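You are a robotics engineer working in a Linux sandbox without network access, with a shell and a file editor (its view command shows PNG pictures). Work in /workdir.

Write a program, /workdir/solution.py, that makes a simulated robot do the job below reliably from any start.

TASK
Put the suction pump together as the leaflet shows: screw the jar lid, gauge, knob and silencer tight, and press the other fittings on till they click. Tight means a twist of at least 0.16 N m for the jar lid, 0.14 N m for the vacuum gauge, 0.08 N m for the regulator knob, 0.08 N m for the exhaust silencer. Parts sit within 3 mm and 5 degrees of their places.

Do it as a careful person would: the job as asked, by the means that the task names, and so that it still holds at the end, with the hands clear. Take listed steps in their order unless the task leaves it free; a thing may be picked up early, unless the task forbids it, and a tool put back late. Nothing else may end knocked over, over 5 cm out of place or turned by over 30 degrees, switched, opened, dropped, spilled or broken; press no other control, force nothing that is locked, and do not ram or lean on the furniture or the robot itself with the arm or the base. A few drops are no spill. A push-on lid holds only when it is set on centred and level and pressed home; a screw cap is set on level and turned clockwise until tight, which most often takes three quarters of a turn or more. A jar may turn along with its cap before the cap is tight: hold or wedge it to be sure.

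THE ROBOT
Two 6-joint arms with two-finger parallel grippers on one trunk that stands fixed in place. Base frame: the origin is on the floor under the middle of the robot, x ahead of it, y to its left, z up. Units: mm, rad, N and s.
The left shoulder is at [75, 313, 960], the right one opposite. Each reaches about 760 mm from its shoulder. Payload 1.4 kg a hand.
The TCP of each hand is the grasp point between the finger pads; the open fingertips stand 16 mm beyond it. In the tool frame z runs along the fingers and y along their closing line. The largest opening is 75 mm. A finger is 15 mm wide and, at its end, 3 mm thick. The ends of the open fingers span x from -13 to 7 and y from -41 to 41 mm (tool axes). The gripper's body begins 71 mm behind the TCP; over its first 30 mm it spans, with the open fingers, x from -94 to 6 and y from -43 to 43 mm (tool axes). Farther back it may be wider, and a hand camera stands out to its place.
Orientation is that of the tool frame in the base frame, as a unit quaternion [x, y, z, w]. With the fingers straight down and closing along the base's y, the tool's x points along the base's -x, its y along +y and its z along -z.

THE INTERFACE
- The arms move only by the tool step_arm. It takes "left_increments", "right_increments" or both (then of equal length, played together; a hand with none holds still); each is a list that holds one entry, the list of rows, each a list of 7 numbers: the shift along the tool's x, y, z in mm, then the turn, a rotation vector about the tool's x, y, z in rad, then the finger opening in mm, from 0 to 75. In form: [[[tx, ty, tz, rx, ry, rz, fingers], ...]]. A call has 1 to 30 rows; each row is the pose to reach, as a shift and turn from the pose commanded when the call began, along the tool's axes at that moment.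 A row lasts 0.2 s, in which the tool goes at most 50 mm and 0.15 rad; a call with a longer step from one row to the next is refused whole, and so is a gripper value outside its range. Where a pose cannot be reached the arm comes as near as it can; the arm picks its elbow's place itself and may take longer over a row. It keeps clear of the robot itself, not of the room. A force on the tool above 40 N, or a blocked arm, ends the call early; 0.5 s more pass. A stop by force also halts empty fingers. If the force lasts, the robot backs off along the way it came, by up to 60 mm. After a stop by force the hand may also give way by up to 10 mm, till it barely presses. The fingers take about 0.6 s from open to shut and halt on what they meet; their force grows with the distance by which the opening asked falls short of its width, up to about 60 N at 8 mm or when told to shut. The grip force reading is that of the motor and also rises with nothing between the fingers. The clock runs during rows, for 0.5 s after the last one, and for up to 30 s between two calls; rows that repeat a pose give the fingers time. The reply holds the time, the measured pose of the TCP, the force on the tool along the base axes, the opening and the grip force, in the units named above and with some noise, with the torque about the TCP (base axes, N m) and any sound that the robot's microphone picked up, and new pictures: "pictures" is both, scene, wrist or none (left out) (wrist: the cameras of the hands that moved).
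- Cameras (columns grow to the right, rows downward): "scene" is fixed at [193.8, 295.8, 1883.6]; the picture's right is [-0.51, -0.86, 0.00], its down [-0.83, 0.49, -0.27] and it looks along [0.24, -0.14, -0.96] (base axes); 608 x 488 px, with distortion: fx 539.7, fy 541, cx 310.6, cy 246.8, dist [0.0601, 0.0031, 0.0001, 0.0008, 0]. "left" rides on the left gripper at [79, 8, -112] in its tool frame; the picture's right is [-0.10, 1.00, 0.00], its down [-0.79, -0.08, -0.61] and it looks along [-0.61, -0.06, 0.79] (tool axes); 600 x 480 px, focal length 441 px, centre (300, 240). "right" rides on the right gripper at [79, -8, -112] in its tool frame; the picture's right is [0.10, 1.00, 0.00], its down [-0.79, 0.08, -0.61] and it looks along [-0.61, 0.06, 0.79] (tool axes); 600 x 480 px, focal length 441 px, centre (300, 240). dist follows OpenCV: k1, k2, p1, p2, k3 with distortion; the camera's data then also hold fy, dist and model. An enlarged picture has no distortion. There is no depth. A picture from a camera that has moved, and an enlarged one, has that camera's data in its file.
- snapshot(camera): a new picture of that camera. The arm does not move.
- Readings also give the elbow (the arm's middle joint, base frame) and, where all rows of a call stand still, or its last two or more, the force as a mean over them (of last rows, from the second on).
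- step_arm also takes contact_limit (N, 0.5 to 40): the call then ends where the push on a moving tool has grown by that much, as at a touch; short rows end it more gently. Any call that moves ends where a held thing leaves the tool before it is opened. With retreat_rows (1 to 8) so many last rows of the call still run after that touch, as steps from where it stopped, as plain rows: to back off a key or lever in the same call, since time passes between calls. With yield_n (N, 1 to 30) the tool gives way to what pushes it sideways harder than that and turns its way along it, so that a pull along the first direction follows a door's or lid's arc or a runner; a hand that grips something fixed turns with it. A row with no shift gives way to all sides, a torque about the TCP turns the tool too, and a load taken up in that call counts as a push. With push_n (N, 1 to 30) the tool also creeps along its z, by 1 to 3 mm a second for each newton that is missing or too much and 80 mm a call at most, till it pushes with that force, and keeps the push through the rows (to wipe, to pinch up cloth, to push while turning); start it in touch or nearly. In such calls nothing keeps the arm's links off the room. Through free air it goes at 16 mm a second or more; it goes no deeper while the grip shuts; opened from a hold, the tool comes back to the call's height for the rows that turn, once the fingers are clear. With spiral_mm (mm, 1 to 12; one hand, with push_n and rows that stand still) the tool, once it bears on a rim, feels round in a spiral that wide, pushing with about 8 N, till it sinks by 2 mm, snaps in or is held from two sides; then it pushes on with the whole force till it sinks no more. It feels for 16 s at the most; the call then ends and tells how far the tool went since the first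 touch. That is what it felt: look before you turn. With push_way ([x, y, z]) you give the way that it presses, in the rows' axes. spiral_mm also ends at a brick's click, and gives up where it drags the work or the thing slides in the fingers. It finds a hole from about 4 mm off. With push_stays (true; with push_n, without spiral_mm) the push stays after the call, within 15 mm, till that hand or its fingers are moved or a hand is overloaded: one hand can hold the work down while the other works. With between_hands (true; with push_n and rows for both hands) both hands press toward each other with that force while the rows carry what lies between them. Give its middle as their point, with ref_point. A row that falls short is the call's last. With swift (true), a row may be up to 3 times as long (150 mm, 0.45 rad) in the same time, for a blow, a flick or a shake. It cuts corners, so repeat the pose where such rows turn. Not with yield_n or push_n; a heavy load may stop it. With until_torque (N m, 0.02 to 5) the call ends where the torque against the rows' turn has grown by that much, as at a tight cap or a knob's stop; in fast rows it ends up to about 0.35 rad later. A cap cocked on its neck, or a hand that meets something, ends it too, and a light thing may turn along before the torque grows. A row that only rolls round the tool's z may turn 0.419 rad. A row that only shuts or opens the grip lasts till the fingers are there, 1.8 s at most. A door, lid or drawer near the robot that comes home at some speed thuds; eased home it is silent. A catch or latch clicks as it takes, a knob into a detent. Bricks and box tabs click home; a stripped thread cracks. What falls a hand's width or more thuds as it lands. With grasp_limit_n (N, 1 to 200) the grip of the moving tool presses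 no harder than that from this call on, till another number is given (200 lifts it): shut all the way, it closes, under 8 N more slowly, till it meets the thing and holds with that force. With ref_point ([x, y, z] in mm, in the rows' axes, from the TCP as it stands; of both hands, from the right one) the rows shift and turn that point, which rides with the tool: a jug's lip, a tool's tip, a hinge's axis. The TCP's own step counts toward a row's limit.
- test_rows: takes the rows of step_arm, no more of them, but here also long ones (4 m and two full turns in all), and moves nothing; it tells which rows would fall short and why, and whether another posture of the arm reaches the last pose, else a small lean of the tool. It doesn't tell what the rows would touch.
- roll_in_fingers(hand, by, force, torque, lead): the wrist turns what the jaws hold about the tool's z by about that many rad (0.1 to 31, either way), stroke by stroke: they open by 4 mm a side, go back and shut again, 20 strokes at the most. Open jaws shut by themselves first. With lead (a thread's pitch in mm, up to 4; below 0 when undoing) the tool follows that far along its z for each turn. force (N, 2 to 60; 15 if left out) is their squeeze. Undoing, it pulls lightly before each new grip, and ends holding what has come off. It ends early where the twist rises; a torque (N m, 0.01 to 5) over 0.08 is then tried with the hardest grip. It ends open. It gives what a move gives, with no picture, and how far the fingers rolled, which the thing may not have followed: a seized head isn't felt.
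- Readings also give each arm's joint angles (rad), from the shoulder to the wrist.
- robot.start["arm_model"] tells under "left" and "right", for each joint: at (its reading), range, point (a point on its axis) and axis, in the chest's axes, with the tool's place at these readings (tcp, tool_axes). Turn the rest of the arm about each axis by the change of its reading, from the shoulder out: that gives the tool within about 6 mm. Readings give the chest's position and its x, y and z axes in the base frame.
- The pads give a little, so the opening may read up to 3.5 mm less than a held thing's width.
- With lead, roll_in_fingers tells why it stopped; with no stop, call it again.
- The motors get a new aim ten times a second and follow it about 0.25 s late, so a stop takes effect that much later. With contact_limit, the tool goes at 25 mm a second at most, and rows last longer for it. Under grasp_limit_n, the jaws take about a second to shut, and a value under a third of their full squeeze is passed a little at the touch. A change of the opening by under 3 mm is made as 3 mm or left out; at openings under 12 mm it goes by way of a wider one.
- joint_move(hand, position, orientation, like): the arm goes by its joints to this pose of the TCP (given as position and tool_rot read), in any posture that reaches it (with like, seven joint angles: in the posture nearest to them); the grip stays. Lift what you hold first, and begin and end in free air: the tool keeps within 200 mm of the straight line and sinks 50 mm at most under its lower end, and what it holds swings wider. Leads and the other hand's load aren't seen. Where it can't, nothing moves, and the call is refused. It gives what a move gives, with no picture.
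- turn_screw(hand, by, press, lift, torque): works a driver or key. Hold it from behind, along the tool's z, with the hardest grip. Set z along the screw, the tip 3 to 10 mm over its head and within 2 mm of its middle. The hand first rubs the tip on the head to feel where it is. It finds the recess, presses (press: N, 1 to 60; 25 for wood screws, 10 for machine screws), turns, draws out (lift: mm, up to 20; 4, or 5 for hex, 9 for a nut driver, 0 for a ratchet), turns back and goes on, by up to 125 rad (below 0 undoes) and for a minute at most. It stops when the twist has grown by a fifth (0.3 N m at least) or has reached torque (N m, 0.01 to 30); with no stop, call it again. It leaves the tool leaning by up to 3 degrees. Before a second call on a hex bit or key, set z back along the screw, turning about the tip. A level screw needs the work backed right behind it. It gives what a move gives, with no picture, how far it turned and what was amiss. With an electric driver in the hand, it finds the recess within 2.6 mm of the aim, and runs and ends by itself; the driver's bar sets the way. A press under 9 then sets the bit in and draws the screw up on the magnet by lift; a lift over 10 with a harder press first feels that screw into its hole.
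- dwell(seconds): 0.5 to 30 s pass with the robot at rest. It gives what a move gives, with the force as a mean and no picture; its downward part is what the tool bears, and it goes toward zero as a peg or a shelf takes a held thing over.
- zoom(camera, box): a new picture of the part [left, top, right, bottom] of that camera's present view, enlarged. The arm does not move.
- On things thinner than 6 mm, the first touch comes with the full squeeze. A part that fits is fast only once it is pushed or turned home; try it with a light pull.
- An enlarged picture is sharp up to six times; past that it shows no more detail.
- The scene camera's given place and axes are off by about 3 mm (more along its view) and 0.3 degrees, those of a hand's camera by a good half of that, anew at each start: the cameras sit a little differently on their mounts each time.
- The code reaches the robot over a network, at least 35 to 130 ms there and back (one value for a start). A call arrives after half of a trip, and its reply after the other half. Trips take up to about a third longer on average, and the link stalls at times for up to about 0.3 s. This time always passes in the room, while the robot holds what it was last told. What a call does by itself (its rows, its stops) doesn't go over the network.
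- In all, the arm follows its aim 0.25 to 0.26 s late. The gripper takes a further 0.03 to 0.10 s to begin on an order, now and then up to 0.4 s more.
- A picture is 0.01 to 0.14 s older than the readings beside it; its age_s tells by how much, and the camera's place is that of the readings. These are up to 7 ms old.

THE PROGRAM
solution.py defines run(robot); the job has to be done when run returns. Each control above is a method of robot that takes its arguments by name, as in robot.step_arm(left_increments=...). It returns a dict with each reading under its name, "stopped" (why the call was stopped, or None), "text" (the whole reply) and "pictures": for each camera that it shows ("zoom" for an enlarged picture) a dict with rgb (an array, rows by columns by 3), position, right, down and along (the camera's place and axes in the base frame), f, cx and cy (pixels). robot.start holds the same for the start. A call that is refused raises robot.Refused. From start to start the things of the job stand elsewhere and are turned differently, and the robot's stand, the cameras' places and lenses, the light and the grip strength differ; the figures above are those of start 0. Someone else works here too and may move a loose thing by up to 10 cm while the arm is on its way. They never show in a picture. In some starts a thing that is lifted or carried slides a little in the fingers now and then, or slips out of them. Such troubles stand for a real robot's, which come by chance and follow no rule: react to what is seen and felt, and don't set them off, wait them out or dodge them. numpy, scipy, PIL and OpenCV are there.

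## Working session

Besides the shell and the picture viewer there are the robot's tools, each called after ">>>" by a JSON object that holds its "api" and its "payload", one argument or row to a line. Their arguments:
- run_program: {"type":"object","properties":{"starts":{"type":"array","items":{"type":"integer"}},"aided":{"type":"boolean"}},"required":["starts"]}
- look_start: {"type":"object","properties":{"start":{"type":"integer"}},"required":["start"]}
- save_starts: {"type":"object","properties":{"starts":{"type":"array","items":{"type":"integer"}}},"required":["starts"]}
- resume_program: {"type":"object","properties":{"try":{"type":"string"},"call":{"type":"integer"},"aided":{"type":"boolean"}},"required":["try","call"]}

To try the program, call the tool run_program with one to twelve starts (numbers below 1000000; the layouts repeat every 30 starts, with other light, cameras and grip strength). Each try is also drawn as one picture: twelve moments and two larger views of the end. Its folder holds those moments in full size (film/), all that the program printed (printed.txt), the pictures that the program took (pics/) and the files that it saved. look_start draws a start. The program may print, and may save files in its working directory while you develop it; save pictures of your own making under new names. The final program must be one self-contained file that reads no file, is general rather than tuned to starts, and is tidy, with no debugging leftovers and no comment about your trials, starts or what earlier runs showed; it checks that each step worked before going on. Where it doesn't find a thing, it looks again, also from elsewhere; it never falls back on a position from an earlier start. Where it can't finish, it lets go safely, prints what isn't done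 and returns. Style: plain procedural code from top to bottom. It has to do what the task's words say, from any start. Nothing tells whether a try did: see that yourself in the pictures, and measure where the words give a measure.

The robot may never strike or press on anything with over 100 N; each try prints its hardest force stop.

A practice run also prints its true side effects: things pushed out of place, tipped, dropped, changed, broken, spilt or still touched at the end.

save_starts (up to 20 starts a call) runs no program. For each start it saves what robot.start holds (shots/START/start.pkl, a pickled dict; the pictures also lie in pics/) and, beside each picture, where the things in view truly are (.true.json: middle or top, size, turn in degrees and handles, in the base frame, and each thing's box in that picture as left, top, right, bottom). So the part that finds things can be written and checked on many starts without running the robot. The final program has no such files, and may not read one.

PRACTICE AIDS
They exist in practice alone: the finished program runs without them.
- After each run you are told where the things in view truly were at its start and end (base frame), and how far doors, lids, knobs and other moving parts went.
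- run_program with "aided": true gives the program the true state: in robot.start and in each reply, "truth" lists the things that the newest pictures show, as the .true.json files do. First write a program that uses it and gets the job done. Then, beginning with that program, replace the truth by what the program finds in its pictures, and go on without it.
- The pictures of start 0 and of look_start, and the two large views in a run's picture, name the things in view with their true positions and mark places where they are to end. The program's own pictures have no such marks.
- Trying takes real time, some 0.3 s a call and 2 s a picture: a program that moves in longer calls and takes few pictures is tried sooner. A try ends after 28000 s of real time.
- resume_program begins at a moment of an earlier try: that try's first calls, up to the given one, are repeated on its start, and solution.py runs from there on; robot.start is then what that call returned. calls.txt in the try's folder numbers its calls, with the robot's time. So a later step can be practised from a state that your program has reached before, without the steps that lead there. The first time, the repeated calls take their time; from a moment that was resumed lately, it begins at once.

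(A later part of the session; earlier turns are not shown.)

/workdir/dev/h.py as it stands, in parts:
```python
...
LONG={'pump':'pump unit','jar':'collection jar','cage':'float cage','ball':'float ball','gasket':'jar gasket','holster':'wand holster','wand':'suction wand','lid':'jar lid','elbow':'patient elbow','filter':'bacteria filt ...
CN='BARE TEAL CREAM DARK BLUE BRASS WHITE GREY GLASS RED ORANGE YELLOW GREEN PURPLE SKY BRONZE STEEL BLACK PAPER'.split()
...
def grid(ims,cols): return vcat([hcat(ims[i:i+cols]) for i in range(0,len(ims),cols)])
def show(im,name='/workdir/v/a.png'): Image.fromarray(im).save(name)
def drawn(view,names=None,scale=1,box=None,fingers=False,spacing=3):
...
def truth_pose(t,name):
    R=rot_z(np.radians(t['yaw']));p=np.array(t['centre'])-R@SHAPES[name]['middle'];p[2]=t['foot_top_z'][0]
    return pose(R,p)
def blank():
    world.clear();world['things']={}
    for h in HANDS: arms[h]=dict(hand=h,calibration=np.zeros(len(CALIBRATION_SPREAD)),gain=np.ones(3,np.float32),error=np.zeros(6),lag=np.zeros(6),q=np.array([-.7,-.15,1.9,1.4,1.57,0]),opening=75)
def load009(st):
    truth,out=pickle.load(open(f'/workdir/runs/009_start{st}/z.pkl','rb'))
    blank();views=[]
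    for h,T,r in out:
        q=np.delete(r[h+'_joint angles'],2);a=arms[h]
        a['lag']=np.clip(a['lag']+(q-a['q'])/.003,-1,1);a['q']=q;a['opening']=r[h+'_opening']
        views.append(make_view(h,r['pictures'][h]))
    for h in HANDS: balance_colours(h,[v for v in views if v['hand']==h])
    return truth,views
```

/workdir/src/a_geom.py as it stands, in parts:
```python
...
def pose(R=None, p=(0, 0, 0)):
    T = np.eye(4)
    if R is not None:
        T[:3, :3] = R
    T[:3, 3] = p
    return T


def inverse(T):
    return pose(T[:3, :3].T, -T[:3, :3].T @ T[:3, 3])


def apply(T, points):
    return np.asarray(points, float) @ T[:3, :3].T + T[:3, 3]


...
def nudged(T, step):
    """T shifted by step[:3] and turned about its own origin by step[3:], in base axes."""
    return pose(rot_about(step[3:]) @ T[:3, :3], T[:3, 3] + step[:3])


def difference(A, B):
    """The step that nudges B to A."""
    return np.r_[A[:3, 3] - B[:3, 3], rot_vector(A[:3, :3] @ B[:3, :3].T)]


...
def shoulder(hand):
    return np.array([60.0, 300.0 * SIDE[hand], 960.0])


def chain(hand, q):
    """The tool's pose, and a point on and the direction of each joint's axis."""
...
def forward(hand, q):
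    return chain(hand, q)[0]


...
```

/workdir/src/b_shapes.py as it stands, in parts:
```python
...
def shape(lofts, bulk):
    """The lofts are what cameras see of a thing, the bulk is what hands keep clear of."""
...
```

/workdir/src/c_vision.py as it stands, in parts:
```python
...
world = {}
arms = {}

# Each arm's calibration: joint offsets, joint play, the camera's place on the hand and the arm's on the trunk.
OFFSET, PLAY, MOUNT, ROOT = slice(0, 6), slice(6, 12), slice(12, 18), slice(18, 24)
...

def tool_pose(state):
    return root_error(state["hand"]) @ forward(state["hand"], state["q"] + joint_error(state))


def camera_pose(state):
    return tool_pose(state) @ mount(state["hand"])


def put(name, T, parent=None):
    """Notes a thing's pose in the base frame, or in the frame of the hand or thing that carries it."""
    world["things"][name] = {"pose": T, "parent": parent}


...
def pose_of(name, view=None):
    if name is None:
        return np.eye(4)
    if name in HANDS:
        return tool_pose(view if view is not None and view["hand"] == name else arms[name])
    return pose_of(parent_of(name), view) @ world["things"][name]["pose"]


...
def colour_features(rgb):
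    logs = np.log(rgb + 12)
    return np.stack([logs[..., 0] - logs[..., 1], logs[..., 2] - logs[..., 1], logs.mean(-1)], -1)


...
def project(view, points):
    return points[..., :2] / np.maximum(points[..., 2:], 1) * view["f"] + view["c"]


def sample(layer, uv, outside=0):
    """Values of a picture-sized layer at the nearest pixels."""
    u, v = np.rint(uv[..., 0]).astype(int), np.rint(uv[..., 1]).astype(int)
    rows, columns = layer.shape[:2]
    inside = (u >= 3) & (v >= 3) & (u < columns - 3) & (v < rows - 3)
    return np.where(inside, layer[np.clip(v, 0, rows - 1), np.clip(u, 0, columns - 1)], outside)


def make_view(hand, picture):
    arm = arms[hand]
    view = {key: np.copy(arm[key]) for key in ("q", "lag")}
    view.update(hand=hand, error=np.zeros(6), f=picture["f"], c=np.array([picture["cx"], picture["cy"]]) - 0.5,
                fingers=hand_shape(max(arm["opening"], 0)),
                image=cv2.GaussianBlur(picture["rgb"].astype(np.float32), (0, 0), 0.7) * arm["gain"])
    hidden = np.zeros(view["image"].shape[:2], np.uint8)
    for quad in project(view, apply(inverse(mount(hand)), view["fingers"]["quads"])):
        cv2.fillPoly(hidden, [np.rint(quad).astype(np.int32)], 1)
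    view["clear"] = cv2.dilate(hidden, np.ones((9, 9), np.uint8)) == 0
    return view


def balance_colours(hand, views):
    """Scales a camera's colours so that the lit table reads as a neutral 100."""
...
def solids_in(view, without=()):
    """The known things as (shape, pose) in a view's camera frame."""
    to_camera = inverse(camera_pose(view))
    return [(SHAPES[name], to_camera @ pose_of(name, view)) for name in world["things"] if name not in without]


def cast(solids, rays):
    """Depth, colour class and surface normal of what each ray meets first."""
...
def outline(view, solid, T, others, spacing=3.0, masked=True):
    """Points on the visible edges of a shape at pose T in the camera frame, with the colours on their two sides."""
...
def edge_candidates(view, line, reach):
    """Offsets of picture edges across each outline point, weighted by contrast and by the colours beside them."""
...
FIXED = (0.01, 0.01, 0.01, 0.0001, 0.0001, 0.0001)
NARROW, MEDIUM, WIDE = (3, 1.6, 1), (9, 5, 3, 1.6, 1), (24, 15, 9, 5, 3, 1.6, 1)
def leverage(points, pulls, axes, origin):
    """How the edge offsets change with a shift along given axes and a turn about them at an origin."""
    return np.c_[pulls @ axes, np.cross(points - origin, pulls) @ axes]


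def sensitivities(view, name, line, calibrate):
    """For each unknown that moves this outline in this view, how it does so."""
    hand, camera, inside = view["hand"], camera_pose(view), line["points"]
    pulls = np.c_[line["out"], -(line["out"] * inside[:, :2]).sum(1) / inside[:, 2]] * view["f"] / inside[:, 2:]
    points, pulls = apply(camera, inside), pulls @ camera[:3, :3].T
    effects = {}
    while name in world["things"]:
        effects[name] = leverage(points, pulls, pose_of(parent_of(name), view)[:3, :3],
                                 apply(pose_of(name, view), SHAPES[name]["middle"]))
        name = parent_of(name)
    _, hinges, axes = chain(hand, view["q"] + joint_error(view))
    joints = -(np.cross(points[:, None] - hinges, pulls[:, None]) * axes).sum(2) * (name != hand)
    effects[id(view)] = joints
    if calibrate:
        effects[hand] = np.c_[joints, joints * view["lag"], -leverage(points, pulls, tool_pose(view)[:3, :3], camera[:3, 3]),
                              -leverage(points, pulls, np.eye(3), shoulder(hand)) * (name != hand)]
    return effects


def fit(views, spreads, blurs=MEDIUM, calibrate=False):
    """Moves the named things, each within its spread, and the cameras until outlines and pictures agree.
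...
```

>>> {"api": "run_program", "payload": {
  "starts": [0,2,6,10],
  "aided": true
}}

```text
start 0: the program ran to its end; ended at 262 s after 123 calls; force stops 0; side effects: none; picture: runs/011_start0/film.png
truly, at the start (base frame, mm): pump unit middle [487.0, 197.0, 799.0], turned 84.0 degrees; collection jar middle [541.0, 573.0, 794.0], turned -91.0 degrees; float cage middle [619.0, 381.0, 764.0], turned 95.0 degrees; float ball middle [444.0, 409.0, 753.0], turned -91.0 degrees; jar gasket middle [445.0, 494.0, 756.0], turned -91.0 degrees; wand holster middle [625.0, 528.0, 783.0], turned -80.0 degrees; suction wand middle [534.0, -198.0, 813.0], turned -91.0 degrees; jar lid middle [441.0, 574.0, 764.0], turned -91.0 degrees; patient elbow middle [348.0, 435.0, 757.0], turned -91.0 degrees; bacteria filter middle [440.0, -27.0, 768.0], turned -91.0 degrees; link pipe middle [335.0, -83.0, 768.0], turned -90.0 degrees; vacuum gauge middle [431.0, -126.0, 759.0], turned -71.0 degrees; regulator knob middle [408.0, -216.0, 758.0], turned 30.0 degrees; exhaust silencer middle [373.0, -70.0, 756.0], turned -84.0 degrees; carrying handle middle [570.0, -99.0, 775.0], turned 161.0 degrees; jar tray middle [450.0, 494.0, 752.0], turned -91.0 degrees
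truly, at the end (base frame, mm): pump unit middle [487.0, 197.0, 799.0], turned 84.0 degrees; collection jar middle [541.0, 573.0, 794.0], turned -91.0 degrees; float cage middle [619.0, 381.0, 764.0], turned 95.0 degrees; float ball middle [444.0, 409.0, 753.0], turned -91.0 degrees; jar gasket middle [445.0, 494.0, 756.0], turned -91.0 degrees; wand holster middle [625.0, 528.0, 783.0], turned -80.0 degrees; suction wand middle [534.0, -198.0, 813.0], turned -91.0 degrees; jar lid middle [441.0, 574.0, 764.0], turned -91.0 degrees; patient elbow middle [348.0, 435.0, 757.0], turned -91.0 degrees; bacteria filter middle [440.0, -27.0, 768.0], turned -91.0 degrees; link pipe middle [335.0, -83.0, 768.0], turned -90.0 degrees; vacuum gauge middle [431.0, -126.0, 759.0], turned -71.0 degrees; regulator knob middle [408.0, -216.0, 758.0], turned 30.0 degrees; exhaust silencer middle [373.0, -70.0, 756.0], turned -84.0 degrees; carrying handle middle [570.0, -99.0, 775.0], turned 161.0 degrees; jar tray middle [450.0, 494.0, 752.0], turned -91.0 degrees
76

start 2: the program ran to its end; ended at 285 s after 123 calls; force stops 0; side effects: none; picture: runs/011_start2/film.png
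truly, at the start (base frame, mm): pump unit middle [493.0, -3.0, 799.0], turned -87.0 degrees; collection jar middle [477.0, 376.0, 794.0], turned -99.0 degrees; float cage middle [591.0, 189.0, 764.0], turned 2.0 degrees; float ball middle [393.0, 211.0, 753.0], turned -89.0 degrees; jar gasket middle [391.0, 296.0, 756.0], turned -89.0 degrees; wand holster middle [572.0, 285.0, 783.0], turned 10.0 degrees; suction wand middle [486.0, -383.0, 813.0], turned -92.0 degrees; jar lid middle [384.0, 376.0, 764.0], turned -89.0 degrees; patient elbow middle [296.0, 234.0, 757.0], turned -89.0 degrees; bacteria filter middle [509.0, -324.0, 763.0], turned 48.0 degrees; link pipe middle [302.0, -277.0, 752.0], turned 170.0 degrees; vacuum gauge middle [394.0, -295.0, 759.0], turned -92.0 degrees; regulator knob middle [434.0, -369.0, 758.0], turned 99.0 degrees; exhaust silencer middle [379.0, -237.0, 757.0], turned 94.0 degrees; carrying handle middle [453.0, -278.0, 752.0], turned -86.0 degrees; jar tray middle [396.0, 297.0, 752.0], turned -89.0 degrees
truly, at the end (base frame, mm): pump unit middle [493.0, -3.0, 799.0], turned -87.0 degrees; collection jar middle [477.0, 376.0, 794.0], turned -99.0 degrees; float ball middle [393.0, 211.0, 753.0], turned -89.0 degrees; jar gasket middle [391.0, 296.0, 756.0], turned -89.0 degrees; suction wand middle [486.0, -383.0, 813.0], turned -92.0 degrees; jar lid middle [384.0, 376.0, 764.0], turned -89.0 degrees; patient elbow middle [296.0, 234.0, 757.0], turned -89.0 degrees; bacteria filter middle [509.0, -324.0, 763.0], turned 48.0 degrees; link pipe middle [302.0, -277.0, 752.0], turned 170.0 degrees; vacuum gauge middle [394.0, -295.0, 759.0], turned -92.0 degrees; regulator knob middle [434.0, -369.0, 758.0], turned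 99.0 degrees; exhaust silencer middle [379.0, -237.0, 757.0], turned 94.0 degrees; carrying handle middle [453.0, -278.0, 752.0], turned -86.0 degrees; jar tray middle [396.0, 297.0, 752.0], turned -89.0 degrees; fittings tray middle [389.0, -295.0, 762.0], turned -92.0 degrees
76

start 6: the program ran to its end; ended at 270 s after 123 calls; force stops 0; side effects: none; picture: runs/011_start6/film.png
truly, at the start (base frame, mm): pump unit middle [484.0, 79.0, 799.0], turned 173.0 degrees; collection jar middle [596.0, 481.0, 794.0], turned -90.0 degrees; float cage middle [671.0, 360.0, 764.0], turned -154.0 degrees; float ball middle [500.0, 316.0, 753.0], turned -90.0 degrees; jar gasket middle [501.0, 401.0, 756.0], turned -90.0 degrees; wand holster middle [689.0, 282.0, 783.0], turned -169.0 degrees; suction wand middle [601.0, -289.0, 813.0], turned -84.0 degrees; jar lid middle [496.0, 481.0, 764.0], turned -90.0 degrees; patient elbow middle [404.0, 342.0, 757.0], turned -90.0 degrees; bacteria filter middle [492.0, -283.0, 767.0], turned -43.0 degrees; link pipe middle [408.0, -236.0, 752.0], turned 3.0 degrees; vacuum gauge middle [506.0, -184.0, 759.0], turned -171.0 degrees; regulator knob middle [427.0, -153.0, 758.0], turned 97.0 degrees; exhaust silencer middle [559.0, -314.0, 756.0], turned -33.0 degrees; carrying handle middle [601.0, -124.0, 775.0], turned 21.0 degrees; fittings tray middle [492.0, -215.0, 762.0], turned -84.0 degrees
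truly, at the end (base frame, mm): pump unit middle [484.0, 79.0, 799.0], turned 173.0 degrees; collection jar middle [596.0, 481.0, 794.0], turned -90.0 degrees; float cage middle [671.0, 360.0, 764.0], turned -154.0 degrees; float ball middle [500.0, 316.0, 753.0], turned -90.0 degrees; jar gasket middle [501.0, 401.0, 756.0], turned -90.0 degrees; wand holster middle [689.0, 282.0, 783.0], turned -169.0 degrees; suction wand middle [601.0, -289.0, 813.0], turned -84.0 degrees; jar lid middle [496.0, 481.0, 764.0], turned -90.0 degrees; patient elbow middle [404.0, 342.0, 757.0], turned -90.0 degrees; bacteria filter middle [492.0, -283.0, 767.0], turned -43.0 degrees; link pipe middle [408.0, -236.0, 752.0], turned 3.0 degrees; vacuum gauge middle [506.0, -184.0, 759.0], turned -171.0 degrees; regulator knob middle [427.0, -153.0, 758.0], turned 97.0 degrees; exhaust silencer middle [559.0, -314.0, 756.0], turned -33.0 degrees; carrying handle middle [601.0, -124.0, 775.0], turned 21.0 degrees; jar tray middle [506.0, 401.0, 752.0], turned -90.0 degrees
76

start 10: the program ran to its end; ended at 266 s after 123 calls; force stops 0; side effects: none; picture: runs/011_start10/film.png
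truly, at the start (base frame, mm): pump unit middle [507.0, 21.0, 799.0], turned -164.0 degrees; collection jar middle [521.0, 344.0, 794.0], turned -158.0 degrees; float cage middle [637.0, 393.0, 764.0], turned -87.0 degrees; float ball middle [435.0, 231.0, 753.0], turned -91.0 degrees; jar gasket middle [437.0, 316.0, 756.0], turned -91.0 degrees; wand holster middle [700.0, 325.0, 783.0], turned 39.0 degrees; suction wand middle [553.0, -335.0, 813.0], turned -90.0 degrees; jar lid middle [433.0, 396.0, 764.0], turned -91.0 degrees; patient elbow middle [339.0, 258.0, 757.0], turned -91.0 degrees; bacteria filter middle [411.0, -368.0, 767.0], turned 149.0 degrees; link pipe middle [378.0, -251.0, 752.0], turned 48.0 degrees; vacuum gauge middle [490.0, -305.0, 759.0], turned -96.0 degrees; regulator knob middle [510.0, -230.0, 758.0], turned 105.0 degrees; exhaust silencer middle [391.0, -159.0, 756.0], turned 62.0 degrees; carrying handle middle [553.0, -205.0, 777.0], turned -90.0 degrees; jar tray middle [442.0, 316.0, 752.0], turned -91.0 degrees
truly, at the end (base frame, mm): pump unit middle [507.0, 21.0, 799.0], turned -164.0 degrees; collection jar middle [521.0, 344.0, 794.0], turned -158.0 degrees; float cage middle [637.0, 393.0, 764.0], turned -87.0 degrees; float ball middle [435.0, 231.0, 753.0], turned -91.0 degrees; jar gasket middle [437.0, 316.0, 756.0], turned -91.0 degrees; wand holster middle [700.0, 325.0, 783.0], turned 39.0 degrees; suction wand middle [553.0, -335.0, 813.0], turned -90.0 degrees; jar lid middle [433.0, 396.0, 764.0], turned -91.0 degrees; patient elbow middle [339.0, 258.0, 757.0], turned -91.0 degrees; bacteria filter middle [411.0, -368.0, 767.0], turned 149.0 degrees; link pipe middle [378.0, -251.0, 752.0], turned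 48.0 degrees; vacuum gauge middle [490.0, -305.0, 759.0], turned -96.0 degrees; regulator knob middle [510.0, -230.0, 758.0], turned 105.0 degrees; exhaust silencer middle [391.0, -159.0, 756.0], turned 62.0 degrees; carrying handle middle [553.0, -205.0, 777.0], turned -90.0 degrees; jar tray middle [442.0, 316.0, 752.0], turned -91.0 degrees
76
```

```bash
cd /workdir && cat >> dev/h.py <<'E'
def load011(st):
    truth,out=pickle.load(open(f'/workdir/runs/011_start{st}/z.pkl','rb'))
    blank();views=[]
    for h,T,r,n,z in out:
        q=np.delete(r[h+'_joint angles'],2);a=arms[h]
        a['lag']=np.clip(a['lag']+(q-a['q'])/.003,-1,1);a['q']=q;a['opening']=r[h+'_opening']
        views.append(make_view(h,r['pictures'][h]));views[-1].update(target=n,zoom=z,opening=a['opening'],cam={k:v for k,v in r['pictures'][h].items() if k!='rgb'})
    for h in HANDS: balance_colours(h,[v for v in views if v['hand']==h])
    return truth,views
def report(views):
    for h in HANDS:
        c=arms[h]['calibration'];k=np.array([1,1,1,1e3,1e3,1e3])
        print('   ',(c[OFFSET]*1e3).round(),(c[PLAY]*1e3).round(1),(c[MOUNT]*k).round(1),(c[ROOT]*k).round(1),(c[24:]*1e3).round(1),'err',(np.std([v['error'] for v in views if v['hand']==h],0)*1e3).round(1))
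def zoomed(v):
    z=v['zoom'];s=z['f']/v['f'];c=np.array([z['cx'],z['cy']])-.5;h,w=z['rgb'].shape[:2]
    M=np.array([[s,0,c[0]-s*v['c'][0]],[0,s,c[1]-s*v['c'][1]]])
    return {**v,'f':z['f'],'c':c,'error':v['error'].copy(),'image':cv2.GaussianBlur(z['rgb'].astype(np.float32),(0,0),0.7)*arms[v['hand']]['gain'],'clear':cv2.warpAffine(v['clear'].astype(np.uint8),M,(w,h))>0}
E
cat > dev/cal1.py <<'E'
exec(open('/workdir/dev/h.py').read())
for st in map(int,sys.argv[1:]):
    t0=time.time()
    truth,views=load011(st)
    for n in LANDMARKS: put(n,truth_pose(truth[LONG[n]],n))
    COLOURS[BLACK,2]=-9
    s=fit(views,{n:(10,10,.05,.0002,.0002,.05) for n in LANDMARKS},(40,)+WIDE+(1,),True)
    print(st,round(time.time()-t0,1),{n:(round(float(a),2),b) for n,(a,b) in s.items()},[(difference(pose_of(n),truth_pose(truth[LONG[n]],n))[[0,1,5]]*[1,1,57]).round(1) for n in LANDMARKS])
    report(views)
    pickle.dump((world,arms,[v['error'] for v in views]),open(f'dev/cal{st}.pkl','wb'))
v=views[3];print({k:x for k,x in v['zoom'].items() if k!='rgb'},v['cam'],v['zoom']['rgb'].shape)
show(grid([drawn(zoomed(views[i]),None,1) for i in (5,6,7,19,41,42,44,45,47)],3))
E
rm -f v/a.png; python dev/cal1.py 0 2 6 10
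```

```text
0 11.6 {'pump': (0.62, 19817), 'jar tray': (0.46, 13220), 'fittings tray': (0.57, 15733)} [array([ 17.5, -21. ,  -2.4]), array([ 29.6, -19.3,  -2. ]), array([  4.7, -18.3,  -1.8])]
    [ 29.   8. -17. -76. -48.  39.] [-1.5 -0.1 -0.3 -1.5 -1.9 -1.1] [ 0.3 -1.2 -3.1  0.5 -1.1 -0.3] [-1.1  1.9  0.1  5.2 -4.5 -0.1] [] err [2.8 1.1 0.9 1.8 2.5 2.2]
    [-44.  -2.   1.  15.  -5. -58.] [-2.6 -0.   0.6 -0.7 -2.8 -0.8] [ 3.8 -1.1 -1.   0.4 -1.8 -0.1] [ 0.5 -1.3  0.6 -3.4 -0.3 -0.2] [] err [1.9 1.1 0.9 2.5 1.9 1.9]
2 11.2 {'pump': (0.59, 17516), 'jar tray': (0.5, 13953), 'fittings tray': (0.55, 14594)} [array([-3.6, 13.4,  2.1]), array([-13.8,   9.6,   2.3]), array([5.5, 9.5, 2. ])]
    [-34.  17.   0.  61.   1.  40.] [-2.8 -1.4  0.1 -1.7 -2.6 -0.6] [ 0.7 -1.  -3.4 -1.6  0.1 -0.2] [  0.5   0.6  -2.    4.9 -12.5   0.1] [] err [2.1 1.7 1.2 3.3 1.9 2.5]
    [ 35.  10.  -6. -19.  19.  32.] [-2.5 -1.6 -2.1 -1.3 -2.  -0.9] [ 1.1  1.9  0.2  0.9 -0.7  0. ] [-0.4 -0.9 -0.4 -3.4 -9.7  0.1] [] err [2.1 1.3 1.4 2.2 2.1 2.6]
6 11.1 {'pump': (0.58, 17552), 'jar tray': (0.48, 15104), 'fittings tray': (0.52, 15754)} [array([  5.2, -14.4,  -1.9]), array([ 14.1, -12.9,  -1.8]), array([ -3.4, -14.3,  -1.4])]
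    [ 35.   6.  -7. -40.   4.  49.] [-2.5 -0.9 -0.7 -0.9 -2.8 -1.9] [ 0.5 -0.1 -0.1  2.3 -0.7 -0.6] [-0.6  1.6 -0.4  3.3 -5.  -0.1] [] err [2.7 2.3 1.  3.1 1.8 1.7]
    [-34.  11.   5.  27.  -6. -20.] [-3.1 -0.1  1.2  0.4 -3.1 -0.9] [-1.   0.  -1.1  0.2  0.7 -0.1] [  0.4  -1.2  -1.5  -4.7 -11.6  -0.1] [] err [2.3 1.8 1.  2.5 2.2 3.1]
10 11.1 {'pump': (0.61, 15557), 'jar tray': (0.52, 14834), 'fittings tray': (0.51, 16310)} [array([ 2.9, -2.2, -0.5]), array([ 6.5, -0.9, -0.9]), array([-0.3, -2.9, -0.6])]
    [ 22.  14.  -8. -16.  34. -69.] [-2.1 -2.  -0.7 -0.4 -3.4 -0.7] [ 3.1 -0.  -3.   0.  -4.2  0.5] [-0.2 -1.1  0.8  0.  -8.  -0.1] [] err [2.4 1.6 1.1 2.7 2.7 2.9]
    [-19.   9.  -2.  11. -12.  25.] [-2.2 -0.4  0.6  0.2 -1.9 -0.9] [ 3.5  0.4 -3.7 -0.2 -2.5  0.3] [  0.1   1.1  -1.2  -5.  -11.8  -0.1] [] err [1.9 1.3 1.  1.9 2.6 1.7]
{'position': array([ 414.2,  423.3, 1114. ]), 'right': array([0.88, 0.46, 0.13]), 'down': array([ 0.34, -0.79,  0.51]), 'along': array([ 0.34, -0.41, -0.85]), 'f': 826.9, 'cx': 259.7, 'cy': 399.4, 'age_s': 0.017} {'position': array([ 414.2,  423.3, 1114. ]), 'right': array([0.88, 0.46, 0.13]), 'down': array([ 0.34, -0.79,  0.51]), 'along': array([ 0.34, -0.41, -0.85]), 'f': 441.0, 'cx': 300.0, 'cy': 240.0, 'age_s': 0.034} (480, 600, 3)
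```

View /workdir/v/a.png

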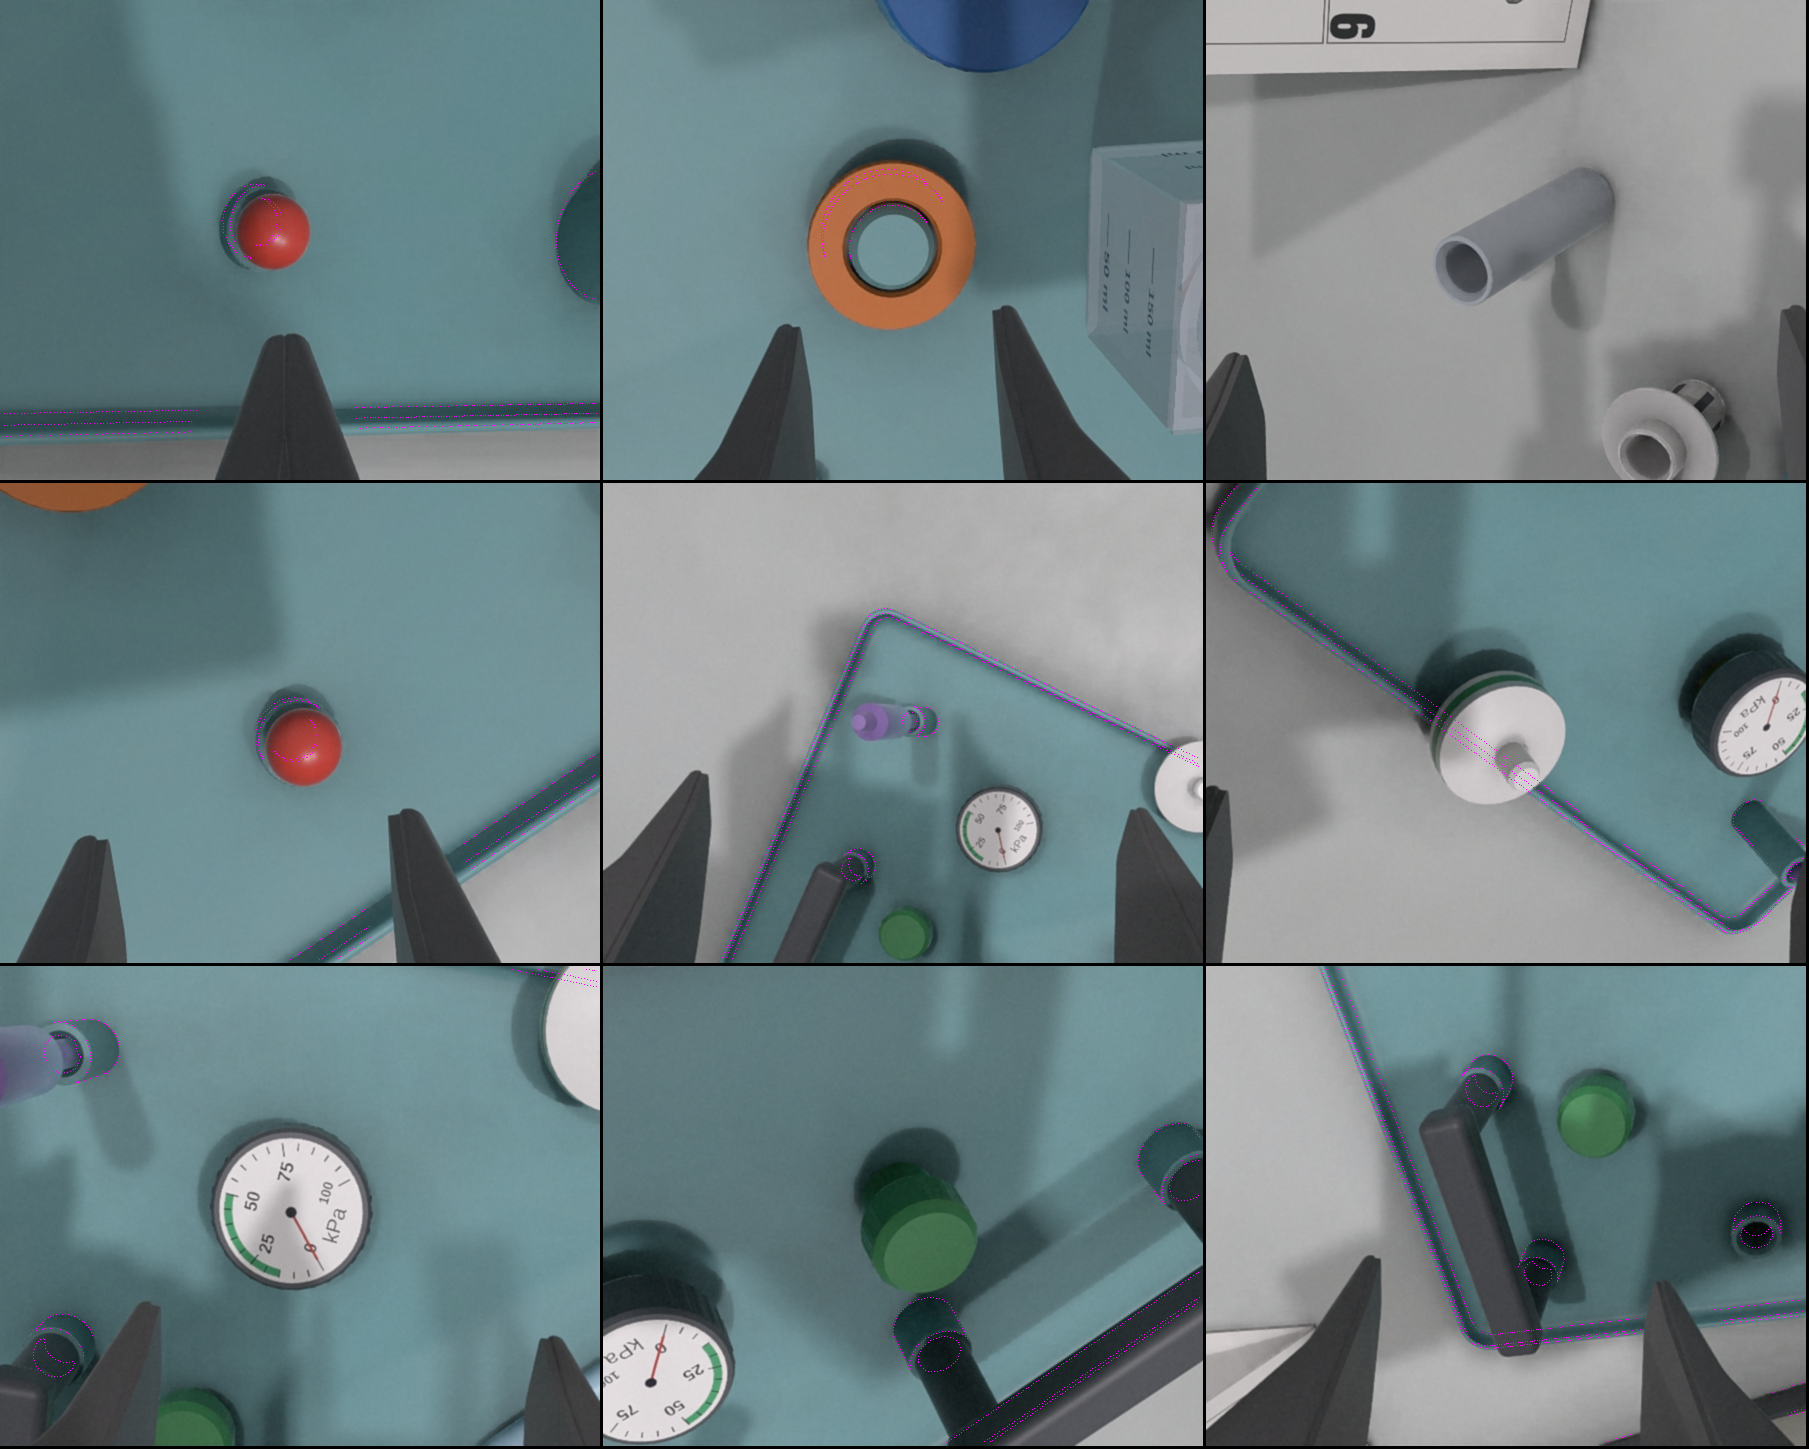

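```bash
cd /workdir && cat > dev/cal2.py <<'E'
exec(open('/workdir/dev/h.py').read())
from scipy.optimize import least_squares
# per-view camera poses + information, given the landmarks
if not os.path.exists('/tmp/pv.pkl'):
  ALL={}
  for st in (0,2,6,10):
    truth,views=load011(st);w,a,errs=pickle.load(open(f'dev/cal{st}.pkl','rb'));world.update(w);arms.update(a)
    for v,e in zip(views,errs): v['error']=e
    JOINT_SPREAD=np.full(6,.02)
    fit(views,{n:(10,10,.05,.0002,.0002,.05) for n in LANDMARKS},(3,2,1,1,.7))
    G=truth_pose(truth['pump unit'],'pump')@inverse(pose_of('pump'))
    D=[]
    for v in views:
        H=np.zeros((6,6));C=camera_pose(v)
        for n in LANDMARKS:
            l=outline(v,SHAPES[n],inverse(C)@pose_of(n),solids_in(v,[n]),5)
            if len(l['uv'])<4: continue
            o,wt=edge_candidates(v,l,3);wt=(wt*np.exp(-.5*o**2)).max(1);P=l['points']
            g=np.c_[l['out'],-(l['out']*P[:,:2]).sum(1)/P[:,2]]*441/P[:,2:]
            J=leverage(apply(G@C,P),g@(G@C)[:3,:3].T,np.eye(3),(G@C)[:3,3]);H+=J.T@(J*wt[:,None])
        D.append((v['hand'],v['q'],v['lag'],G@C,np.linalg.cholesky(H/400+1e-9*np.eye(6)).T))
    ALL[st]=D
  pickle.dump(ALL,open('/tmp/pv.pkl','wb'))
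ALL=pickle.load(open('/tmp/pv.pkl','rb'))
def grav(hand,q):
    T,P,A=chain(hand,q);cs=[(P[1]+P[2])/2,(P[2]+P[3])/2,(P[3]+P[4])/2,P[4]+T[:3,2]*60];ms=[1.2,0.85,0.45,0.9];t=np.zeros(6)
    for j in range(1,6):
        for k in range(4):
            if k+1>=j or k==3: t[j]+=A[j]@np.cross(cs[k]-P[j],[0,0,-9.81e-3*ms[k]])
    return t
k6=np.array([1,1,1,1e3,1e3,1e3])
for st,DD in ALL.items():
  for hand in HANDS:
    D=[d+(grav(hand,d[1]),) for d in DD if d[0]==hand]
    def pred(x,d):
        q=d[1];B=pose(None,shoulder(hand))
        return nudged(B,x[6:12])@inverse(B)@forward(hand,q+x[:6]+x[18:24]*d[2]+x[24:30]*d[5]+x[30:36]*(q-[.3,.5,1.4,1,1.57,0]))@nudged(CAMERA_MOUNT[hand],x[12:18])
    base=[.05]*6+[15]*3+[1e-6]*3+[2.5]*3+[.004]*3+[.003]*6+[1e-6]*12
    o=[]
    for name,ch in [('base',{}),('tilt',{9:[.02]*2}),('grav',{24:[.01]*6}),('g+tilt',{24:[.01]*6,9:[.02]*2}),('all',{24:[.01]*12,9:[.02]*2})]:
        sg=np.array(base)
        for k,vv in ch.items(): sg[k:k+len(vv)]=vv
        f=lambda y: np.r_[np.concatenate([d[4]@difference(pred(y*sg,d),d[3]) for d in D])/0.3,y]
        r=least_squares(f,np.zeros(36),max_nfev=8);x=r.x*sg
        o.append('%s %.2f'%(name,np.sqrt((r.fun[:-36]**2).sum()/len(D))*.3))
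        if name=='g+tilt': keep=x
    x=keep;print(st,hand,*o);print('   off',(x[:6]*1e3).round(),'root',(x[6:12]*k6).round(1)[:5],'cam',(x[12:18]*k6).round(1),'lag',(x[18:24]*1e3).round(1),'g',(x[25:29]*1e3).round(1))
E
python dev/cal2.py
```

```text
0 left base 1.08 tilt 0.97 grav 1.02 g+tilt 0.91 all 0.90
   off [-10.   5.  -3. -90. -45.  43.] root [-21.1   5.2   1.7   4.1 -10.2] cam [ 0.4 -1.6 -5.6 -1.3 -1.4  0.2] lag [-1.3  0.2  0.3 -0.  -0.7 -0.2] g [ 0.8  0.8  1.1 15.2]
0 right base 1.16 tilt 1.12 grav 1.05 g+tilt 1.04 all 1.03
   off [  0.  -7.  -1.  10.  -3. -57.] root [ 4.6  2.1 -0.7 -1.1 -1.7] cam [ 3.3 -1.2 -4.2  0.8 -0.1 -0. ] lag [-2.5 -1.3  0.3 -0.  -1.  -2.1] g [ 0.9  1.1  7.1 11.2]
2 left base 1.40 tilt 1.17 grav 1.14 g+tilt 0.96 all 0.94
   off [ -1.   9. -17.  70.   1.  36.] root [ 15.2   1.1  -3.9   1.7 -17.9] cam [ 0.8 -0.8 -2.2 -1.4 -1.3  0. ] lag [-2.3 -0.6  0.7 -0.2 -1.7 -1.3] g [ 1.3  2.3 12.6 19. ]
2 right base 1.24 tilt 0.98 grav 0.99 g+tilt 0.82 all 0.81
   off [  0.   5. -22. -13.  20.  33.] root [ -6.8   1.5  -2.1  -1.1 -13.4] cam [ 1.   2.2 -0.2  1.8  0.  -0.5] lag [-2.8  0.3  0.3 -0.6 -1.9 -0.8] g [1.  3.  5.  6.4]
6 left base 1.08 tilt 1.04 grav 1.04 g+tilt 0.98 all 0.96
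   off [  1.  -5.  33. -42.   2.  48.] root [-11.6   1.3  -1.6   2.5  -6.1] cam [ 0.6  0.1  0.1  1.4 -1.4 -0.3] lag [-2.2 -1.6 -1.2 -0.7 -2.4 -1.5] g [ 0.7 -7.5 14.1  4.5]
6 right base 1.56 tilt 1.12 grav 1.34 g+tilt 1.04 all 1.00
   off [ -2.  -0. -10.  35.  -7. -20.] root [  8.3   0.8  -4.2  -6.6 -11.5] cam [-0.4 -0.2 -1.3  2.1  0.  -0.1] lag [-3.3 -1.3 -0.1 -0.5 -2.1 -1.8] g [0.7 2.2 6.8 7.1]
10 left base 1.14 tilt 1.13 grav 1.06 g+tilt 1.04 all 1.03
   off [ 14.  11.  -3. -14.  37. -69.] root [-4.6 -3.  -1.  -1.9 -8.9] cam [ 2.9  0.1 -3.5  1.6 -3.3  0.5] lag [-1.9 -1.5 -0.5  0.3 -1.8 -0.7] g [ 0.3 -1.7 14.  18.3]
10 right base 1.35 tilt 1.03 grav 1.28 g+tilt 1.00 all 0.97
   off [ -9.  15.  -3.  10. -11.  26.] root [  1.2  -0.5  -2.5  -1.8 -22.6] cam [ 3.5  0.2 -4.9 -1.3 -1.3  0. ] lag [-2.2  0.1  0.2 -0.3 -0.9 -0.6] g [ 0.2  0.7  5.7 24.8]
```

```bash
cd /workdir && python - <<'E'
s=open('src/c_vision.py').read()
a=s.index("# Each arm's calibration");b=s.index("def tool_pose")
s=s[:a]+'''# Each arm's calibration: its joints' offsets, play and sag, the camera's place on the hand, the arm's on the trunk.
OFFSET, PLAY, SAG, MOUNT, ROOT = (slice(6 * k, 6 * k + 6) for k in range(5))
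CALIBRATION_SPREAD = np.array([0.006, 0.015, 0.02, 0.06, 0.04, 0.06] + [0.002] * 6 + [1e-6, 0.003, 0.004, 0.012, 0.012, 0.003]
                              + [2.5] * 3 + [0.003] * 3 + [12, 6, 4, 0.005, 0.012, 1e-6])
JOINT_SPREAD = np.array([0.003, 0.002, 0.002, 0.003, 0.003, 0.004])


def root_error(hand):
    root = pose(None, shoulder(hand))
    return nudged(root, arms[hand]["calibration"][ROOT]) @ inverse(root)


def mount(hand):
    return nudged(CAMERA_MOUNT[hand], arms[hand]["calibration"][MOUNT])


def weight_levers(hand, q):
    """The lever of the gripper's weight about each joint, in metres."""
    T, hinges, axes = chain(hand, q)
    return -np.cross(axes, hinges[5] + 60 * T[:3, 2] - hinges)[:, 2] / 1000


def joint_error(state):
    """True less read joint angles, for an arm as it stands or as it stood for a picture."""
    calibration = arms[state["hand"]]["calibration"]
    return calibration[OFFSET] + calibration[PLAY] * state["lag"] + calibration[SAG] * state["levers"] + state["error"]


'''+s[b:]
s=s.replace('for key in ("q", "lag")}','for key in ("q", "lag", "levers")}')
s=s.replace('''np.c_[joints, joints * view["lag"], -leverage(points, pulls, tool_pose(view)[:3, :3], camera[:3, 3]),
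''','''np.c_[joints, joints * view["lag"], joints * view["levers"],
                              -leverage(points, pulls, tool_pose(view)[:3, :3], camera[:3, 3]),
''')
s=s.replace('''    joints = -(np.cross(points[:, None] - hinges, pulls''','''    joints = -(np.cross(points[:, None] - apply(root_error(hand), hinges), pulls''')
open('src/c_vision.py','w').write(s)
s=open('dev/h.py').read()
s=s.replace("a['q']=q;","a['q']=q;a['levers']=weight_levers(h,q);").replace("lag=np.zeros(6),","lag=np.zeros(6),levers=np.zeros(6),").replace("(c[24:]*1e3).round(1)","(c[SAG][1:5]*1e3).round()").replace("(c[ROOT]*k).round(1)","(c[ROOT]*k).round()[:5]")
s+='''
def loadcal(st,tag='cal'):
    truth,views=load011(st) if st in (0,2,6,10) else load009(st)
    w,a,errs=pickle.load(open(f'/workdir/dev/{tag}{st}.pkl','rb'));world.update(w);arms.update(a)
    for v,e in zip(views,errs): v['error']=e
    return truth,views
def savecal(st,views,tag='cal'): pickle.dump((world,arms,[v['error'] for v in views]),open(f'/workdir/dev/{tag}{st}.pkl','wb'))
STARTS=(0,2,6,10,1,3,4,5,7,8,9,11,13,15,18)
'''
open('dev/h.py','w').write(s)
E
cat > dev/cal1.py <<'E'
exec(open('/workdir/dev/h.py').read())
for st in map(int,sys.argv[1:]):
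    t0=time.time()
    truth,views=load011(st) if st in (0,2,6,10) else load009(st)
    for n in LANDMARKS: put(n,truth_pose(truth[LONG[n]],n))
    COLOURS[BLACK,2]=-9
    s=fit(views,{n:(30,30,.05,.0002,.0002,.1) for n in LANDMARKS},(40,)+WIDE+(1,),True)
    print(st,[(difference(pose_of(n),truth_pose(truth[LONG[n]],n))[[0,1,5]]*[1,1,57]).round(1) for n in LANDMARKS])
    sp={}
    for n in PARTS:
        t=truth[LONG[n]];tray='jar tray' if t['centre'][1]>100 else 'fittings tray';G=pose_of(tray)@inverse(truth_pose(truth[tray],tray))
        if t.get('tilt',0)<1: put(n,G@truth_pose(t,n));sp[n]=(3,3,.5,.002,.002,.02)
    fit(views,{**sp,**{n:FIXED for n in LANDMARKS}},(4,2.5,1.5,1))
    savecal(st,views)
E
(python dev/cal1.py 0 2 1 3 4 5 7 8 > /tmp/o1 &  python dev/cal1.py 6 10 9 11 13 15 18 >/tmp/o2; wait); cat /tmp/o1 /tmp/o2
cat > dev/col.py <<'E'
exec(open('/workdir/dev/h.py').read())
F={c:[] for c in range(19)}
tag=sys.argv[1]
uv=np.stack(np.meshgrid(np.arange(4,596,3),np.arange(4,420,3)),-1)
for st in STARTS:
    truth,views=loadcal(st,tag)
    for v in (views[::6] if len(views)>30 else views[::2]):
        rays=np.c_[(uv.reshape(-1,2)-v['c'])/v['f'],np.ones(uv.size//2)]
        d,c,n=cast(solids_in(v),rays);C=camera_pose(v);w=rays@C[:3,:3].T;P=C[:3,3]+w*((740-C[2,3])/w[:,2:])
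        c[(c==0)&~((P[:,0]>340)&(P[:,0]<640)&(np.abs(P[:,1])<450))]=-1
        c=c.reshape(uv.shape[:2]);c[~v['clear'][uv[...,1],uv[...,0]]]=-1
        c[(cv2.erode((~v['clear']).astype(np.uint8),np.ones((25,25)))[uv[...,1],uv[...,0]]>0)&(uv[...,1]<290)]=BLACK
        c=(c+1).astype(np.uint8);k=np.array([[0,1,0],[1,1,1],[0,1,0]],np.uint8);ok=cv2.erode(c,k)==cv2.dilate(c,k)
        f=colour_features(v['image'][uv[...,1],uv[...,0]])
        for j in range(19):
            x=f[ok&(c==j+1)];F[j].append(x[np.random.permutation(len(x))[:100]])
print('COLOURS = np.array([')
for j in range(19):
    x=np.concatenate(F[j])
    if len(x)<20: print('    (0,0,4.4,9,9,9,0,0),  #',CN[j]);continue
    k=np.ones(len(x),bool)
    for it in range(6):
        lo,hi=np.percentile(x[k,2],[4,96]);m=(lo+hi)/2;A=np.c_[np.ones(len(x)),x[:,2]-m];co=np.linalg.lstsq(A[k],x[k,:2],rcond=None)[0];r=x[:,:2]-A@co
        s=np.percentile(np.abs(r),75,axis=0)/1.15;k=(np.abs(r)<3*s).all(1)
    print('    (%.2f, %.2f, %.2f, %.3f, %.3f, %.2f, %.2f, %.2f),  # %s'%(*co[0],m,*np.hypot(np.hypot(s,.02),.1*np.abs(co[0])),(hi-lo)/3.2+.03,*co[1],CN[j].lower()),len(x),s.round(3)*1000)
print('])')
E
python dev/col.py cal > /tmp/col.txt; cat /tmp/col.txt
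```

```text
0 [array([ 9.2, -5.2, -0.4]), array([10.6, -4.5, -0. ]), array([ 7.3, -4.6,  0.3])]
2 [array([-3. , -1.1,  0.1]), array([-3. , -1.3,  0.3]), array([-4.1, -1.5,  0.1])]
1 [array([3.8, 1.9, 0.1]), array([1.8, 3.4, 0.5]), array([6.7, 2.2, 0.8])]
3 [array([ 8.3, -1.5, -0.2]), array([ 9.2, -0.1,  0.2]), array([ 9.7, -2.2,  0.2])]
4 [array([-13.7,  -2.2,  -0.1]), array([-13.1,   0.2,  -0.5]), array([-13.1,  -3. ,   0. ])]
5 [array([-2.5,  2.5,  0.4]), array([-2.7,  3.7, -0.2]), array([0.2, 1.4, 0.1])]
7 [array([8.1, 2. , 0. ]), array([9.2, 3.5, 0.4]), array([7.4, 2. , 0.3])]
8 [array([4.8, 2.3, 0.9]), array([ 3.2,  2.2, -0. ]), array([7.7, 0.7, 0.5])]
6 [array([ 2.2, -0.3,  0.1]), array([-0.1,  2.1,  0.1]), array([3.6, 0. , 0.5])]
10 [array([1.9, 6.3, 0.7]), array([-0.4,  6.3,  0.3]), array([4.2, 4.6, 0.5])]
9 [array([-5.5,  0.2,  0.4]), array([-6.4,  2.3, -0.3]), array([-5.8,  0. ,  0.1])]
11 [array([-2. ,  1.4,  0.1]), array([-2.7,  4.4,  0.2]), array([0.7, 1.7, 0.4])]
13 [array([ 8.6, -1. ,  0.7]), array([8.1, 0. , 0.3]), array([10.5, -1.9,  0.2])]
15 [array([ 5.8,  3.3, -0.4]), array([6.1, 4.8, 0.3]), array([ 6.4,  3.2, -0.2])]
18 [array([ 4.9, -4.7, -0.4]), array([ 9.1, -3.4, -0.7]), array([ 2.8, -5.5, -0.3])]
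COLOURS = np.array([
    (-0.01, -0.00, 4.43, 0.021, 0.021, 0.27, 0.01, 0.01),  # bare 14915 [7. 6.]
    (-0.31, 0.04, 4.15, 0.056, 0.022, 0.27, 0.05, 0.01),  # teal 15027 [42.  7.]
    (0.03, -0.05, 4.49, 0.025, 0.024, 0.33, 0.03, 0.01),  # cream 11162 [15. 12.]
    (-0.02, 0.03, 3.44, 0.029, 0.031, 0.37, 0.03, 0.02),  # dark 11993 [21. 23.]
    (-0.39, 0.42, 3.85, 0.130, 0.074, 0.39, 0.07, 0.05),  # blue 7631 [123.  58.]
    (0.24, -0.80, 4.04, 0.036, 0.124, 0.39, 0.00, 0.01),  # brass 1845 [17. 92.]
    (0.02, 0.00, 4.49, 0.022, 0.021, 0.38, 0.02, 0.01),  # white 10555 [9. 7.]
    (-0.06, 0.05, 3.96, 0.034, 0.023, 0.29, 0.02, -0.00),  # grey 5370 [27. 10.]
    (-0.08, 0.06, 4.38, 0.038, 0.023, 0.17, 0.16, -0.00),  # glass 7027 [31. 10.]
    (0.94, -0.08, 3.89, 0.127, 0.035, 0.27, 0.15, -0.00),  # red 1143 [82. 28.]
    (0.58, -0.52, 4.09, 0.065, 0.071, 0.19, 0.04, 0.10),  # orange 5356 [21. 44.]
    (0.17, -0.85, 4.13, 0.048, 0.221, 0.39, 0.11, 0.04),  # yellow 2508 [ 40. 203.]
    (-0.58, -0.37, 3.80, 0.108, 0.069, 0.36, 0.13, -0.07),  # green 3590 [89. 55.]
    (0.14, 0.41, 4.06, 0.047, 0.057, 0.23, 0.26, 0.16),  # purple 1804 [40. 35.]
    (-0.18, 0.11, 4.42, 0.036, 0.026, 0.31, 0.02, 0.01),  # sky 685 [24. 13.]
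    (0,0,4.4,9,9,9,0,0),  # BRONZE
    (0,0,4.4,9,9,9,0,0),  # STEEL
    (-0.01, 0.01, 3.39, 0.031, 0.027, 0.25, -0.00, 0.02),  # black 15100 [24. 18.]
    (0,0,4.4,9,9,9,0,0),  # PAPER
])
```

```bash
cd /workdir && python - <<'E'
import json,glob,numpy as np
for st in range(20):
    T={}
    for f in glob.glob(f'shots/{st}/**/*.true.json',recursive=True):
        d=json.load(open(f));d=d if isinstance(d,list) else d.get('things',d)
        for t in d: T[t['name']]=t
    l=T.get('suction pump leaflet')
    if l: print(st,l['centre'],l['size'],l['yaw'],l.get('tilt'),l['foot_top_z'],[T[n]['centre'][:2] for n in ('jar tray','pump unit') if n in T],max(t['centre'][0] for n,t in T.items() if 'leaf' not in n))
E
cat > /tmp/t.py <<'E'
exec(open('/workdir/dev/h.py').read())
truth,views=loadcal(2)
best=sorted(views,key=lambda v:-sample(v['clear'],project(v,apply(inverse(camera_pose(v)),np.random.uniform([650,-200,740],[800,200,1000],(300,3)))),False).sum())
show(grid([drawn(v,[]) for v in best[:6]],3))
E
rm -f v/a.png; python /tmp/t.py
```

```text
(no output)
```

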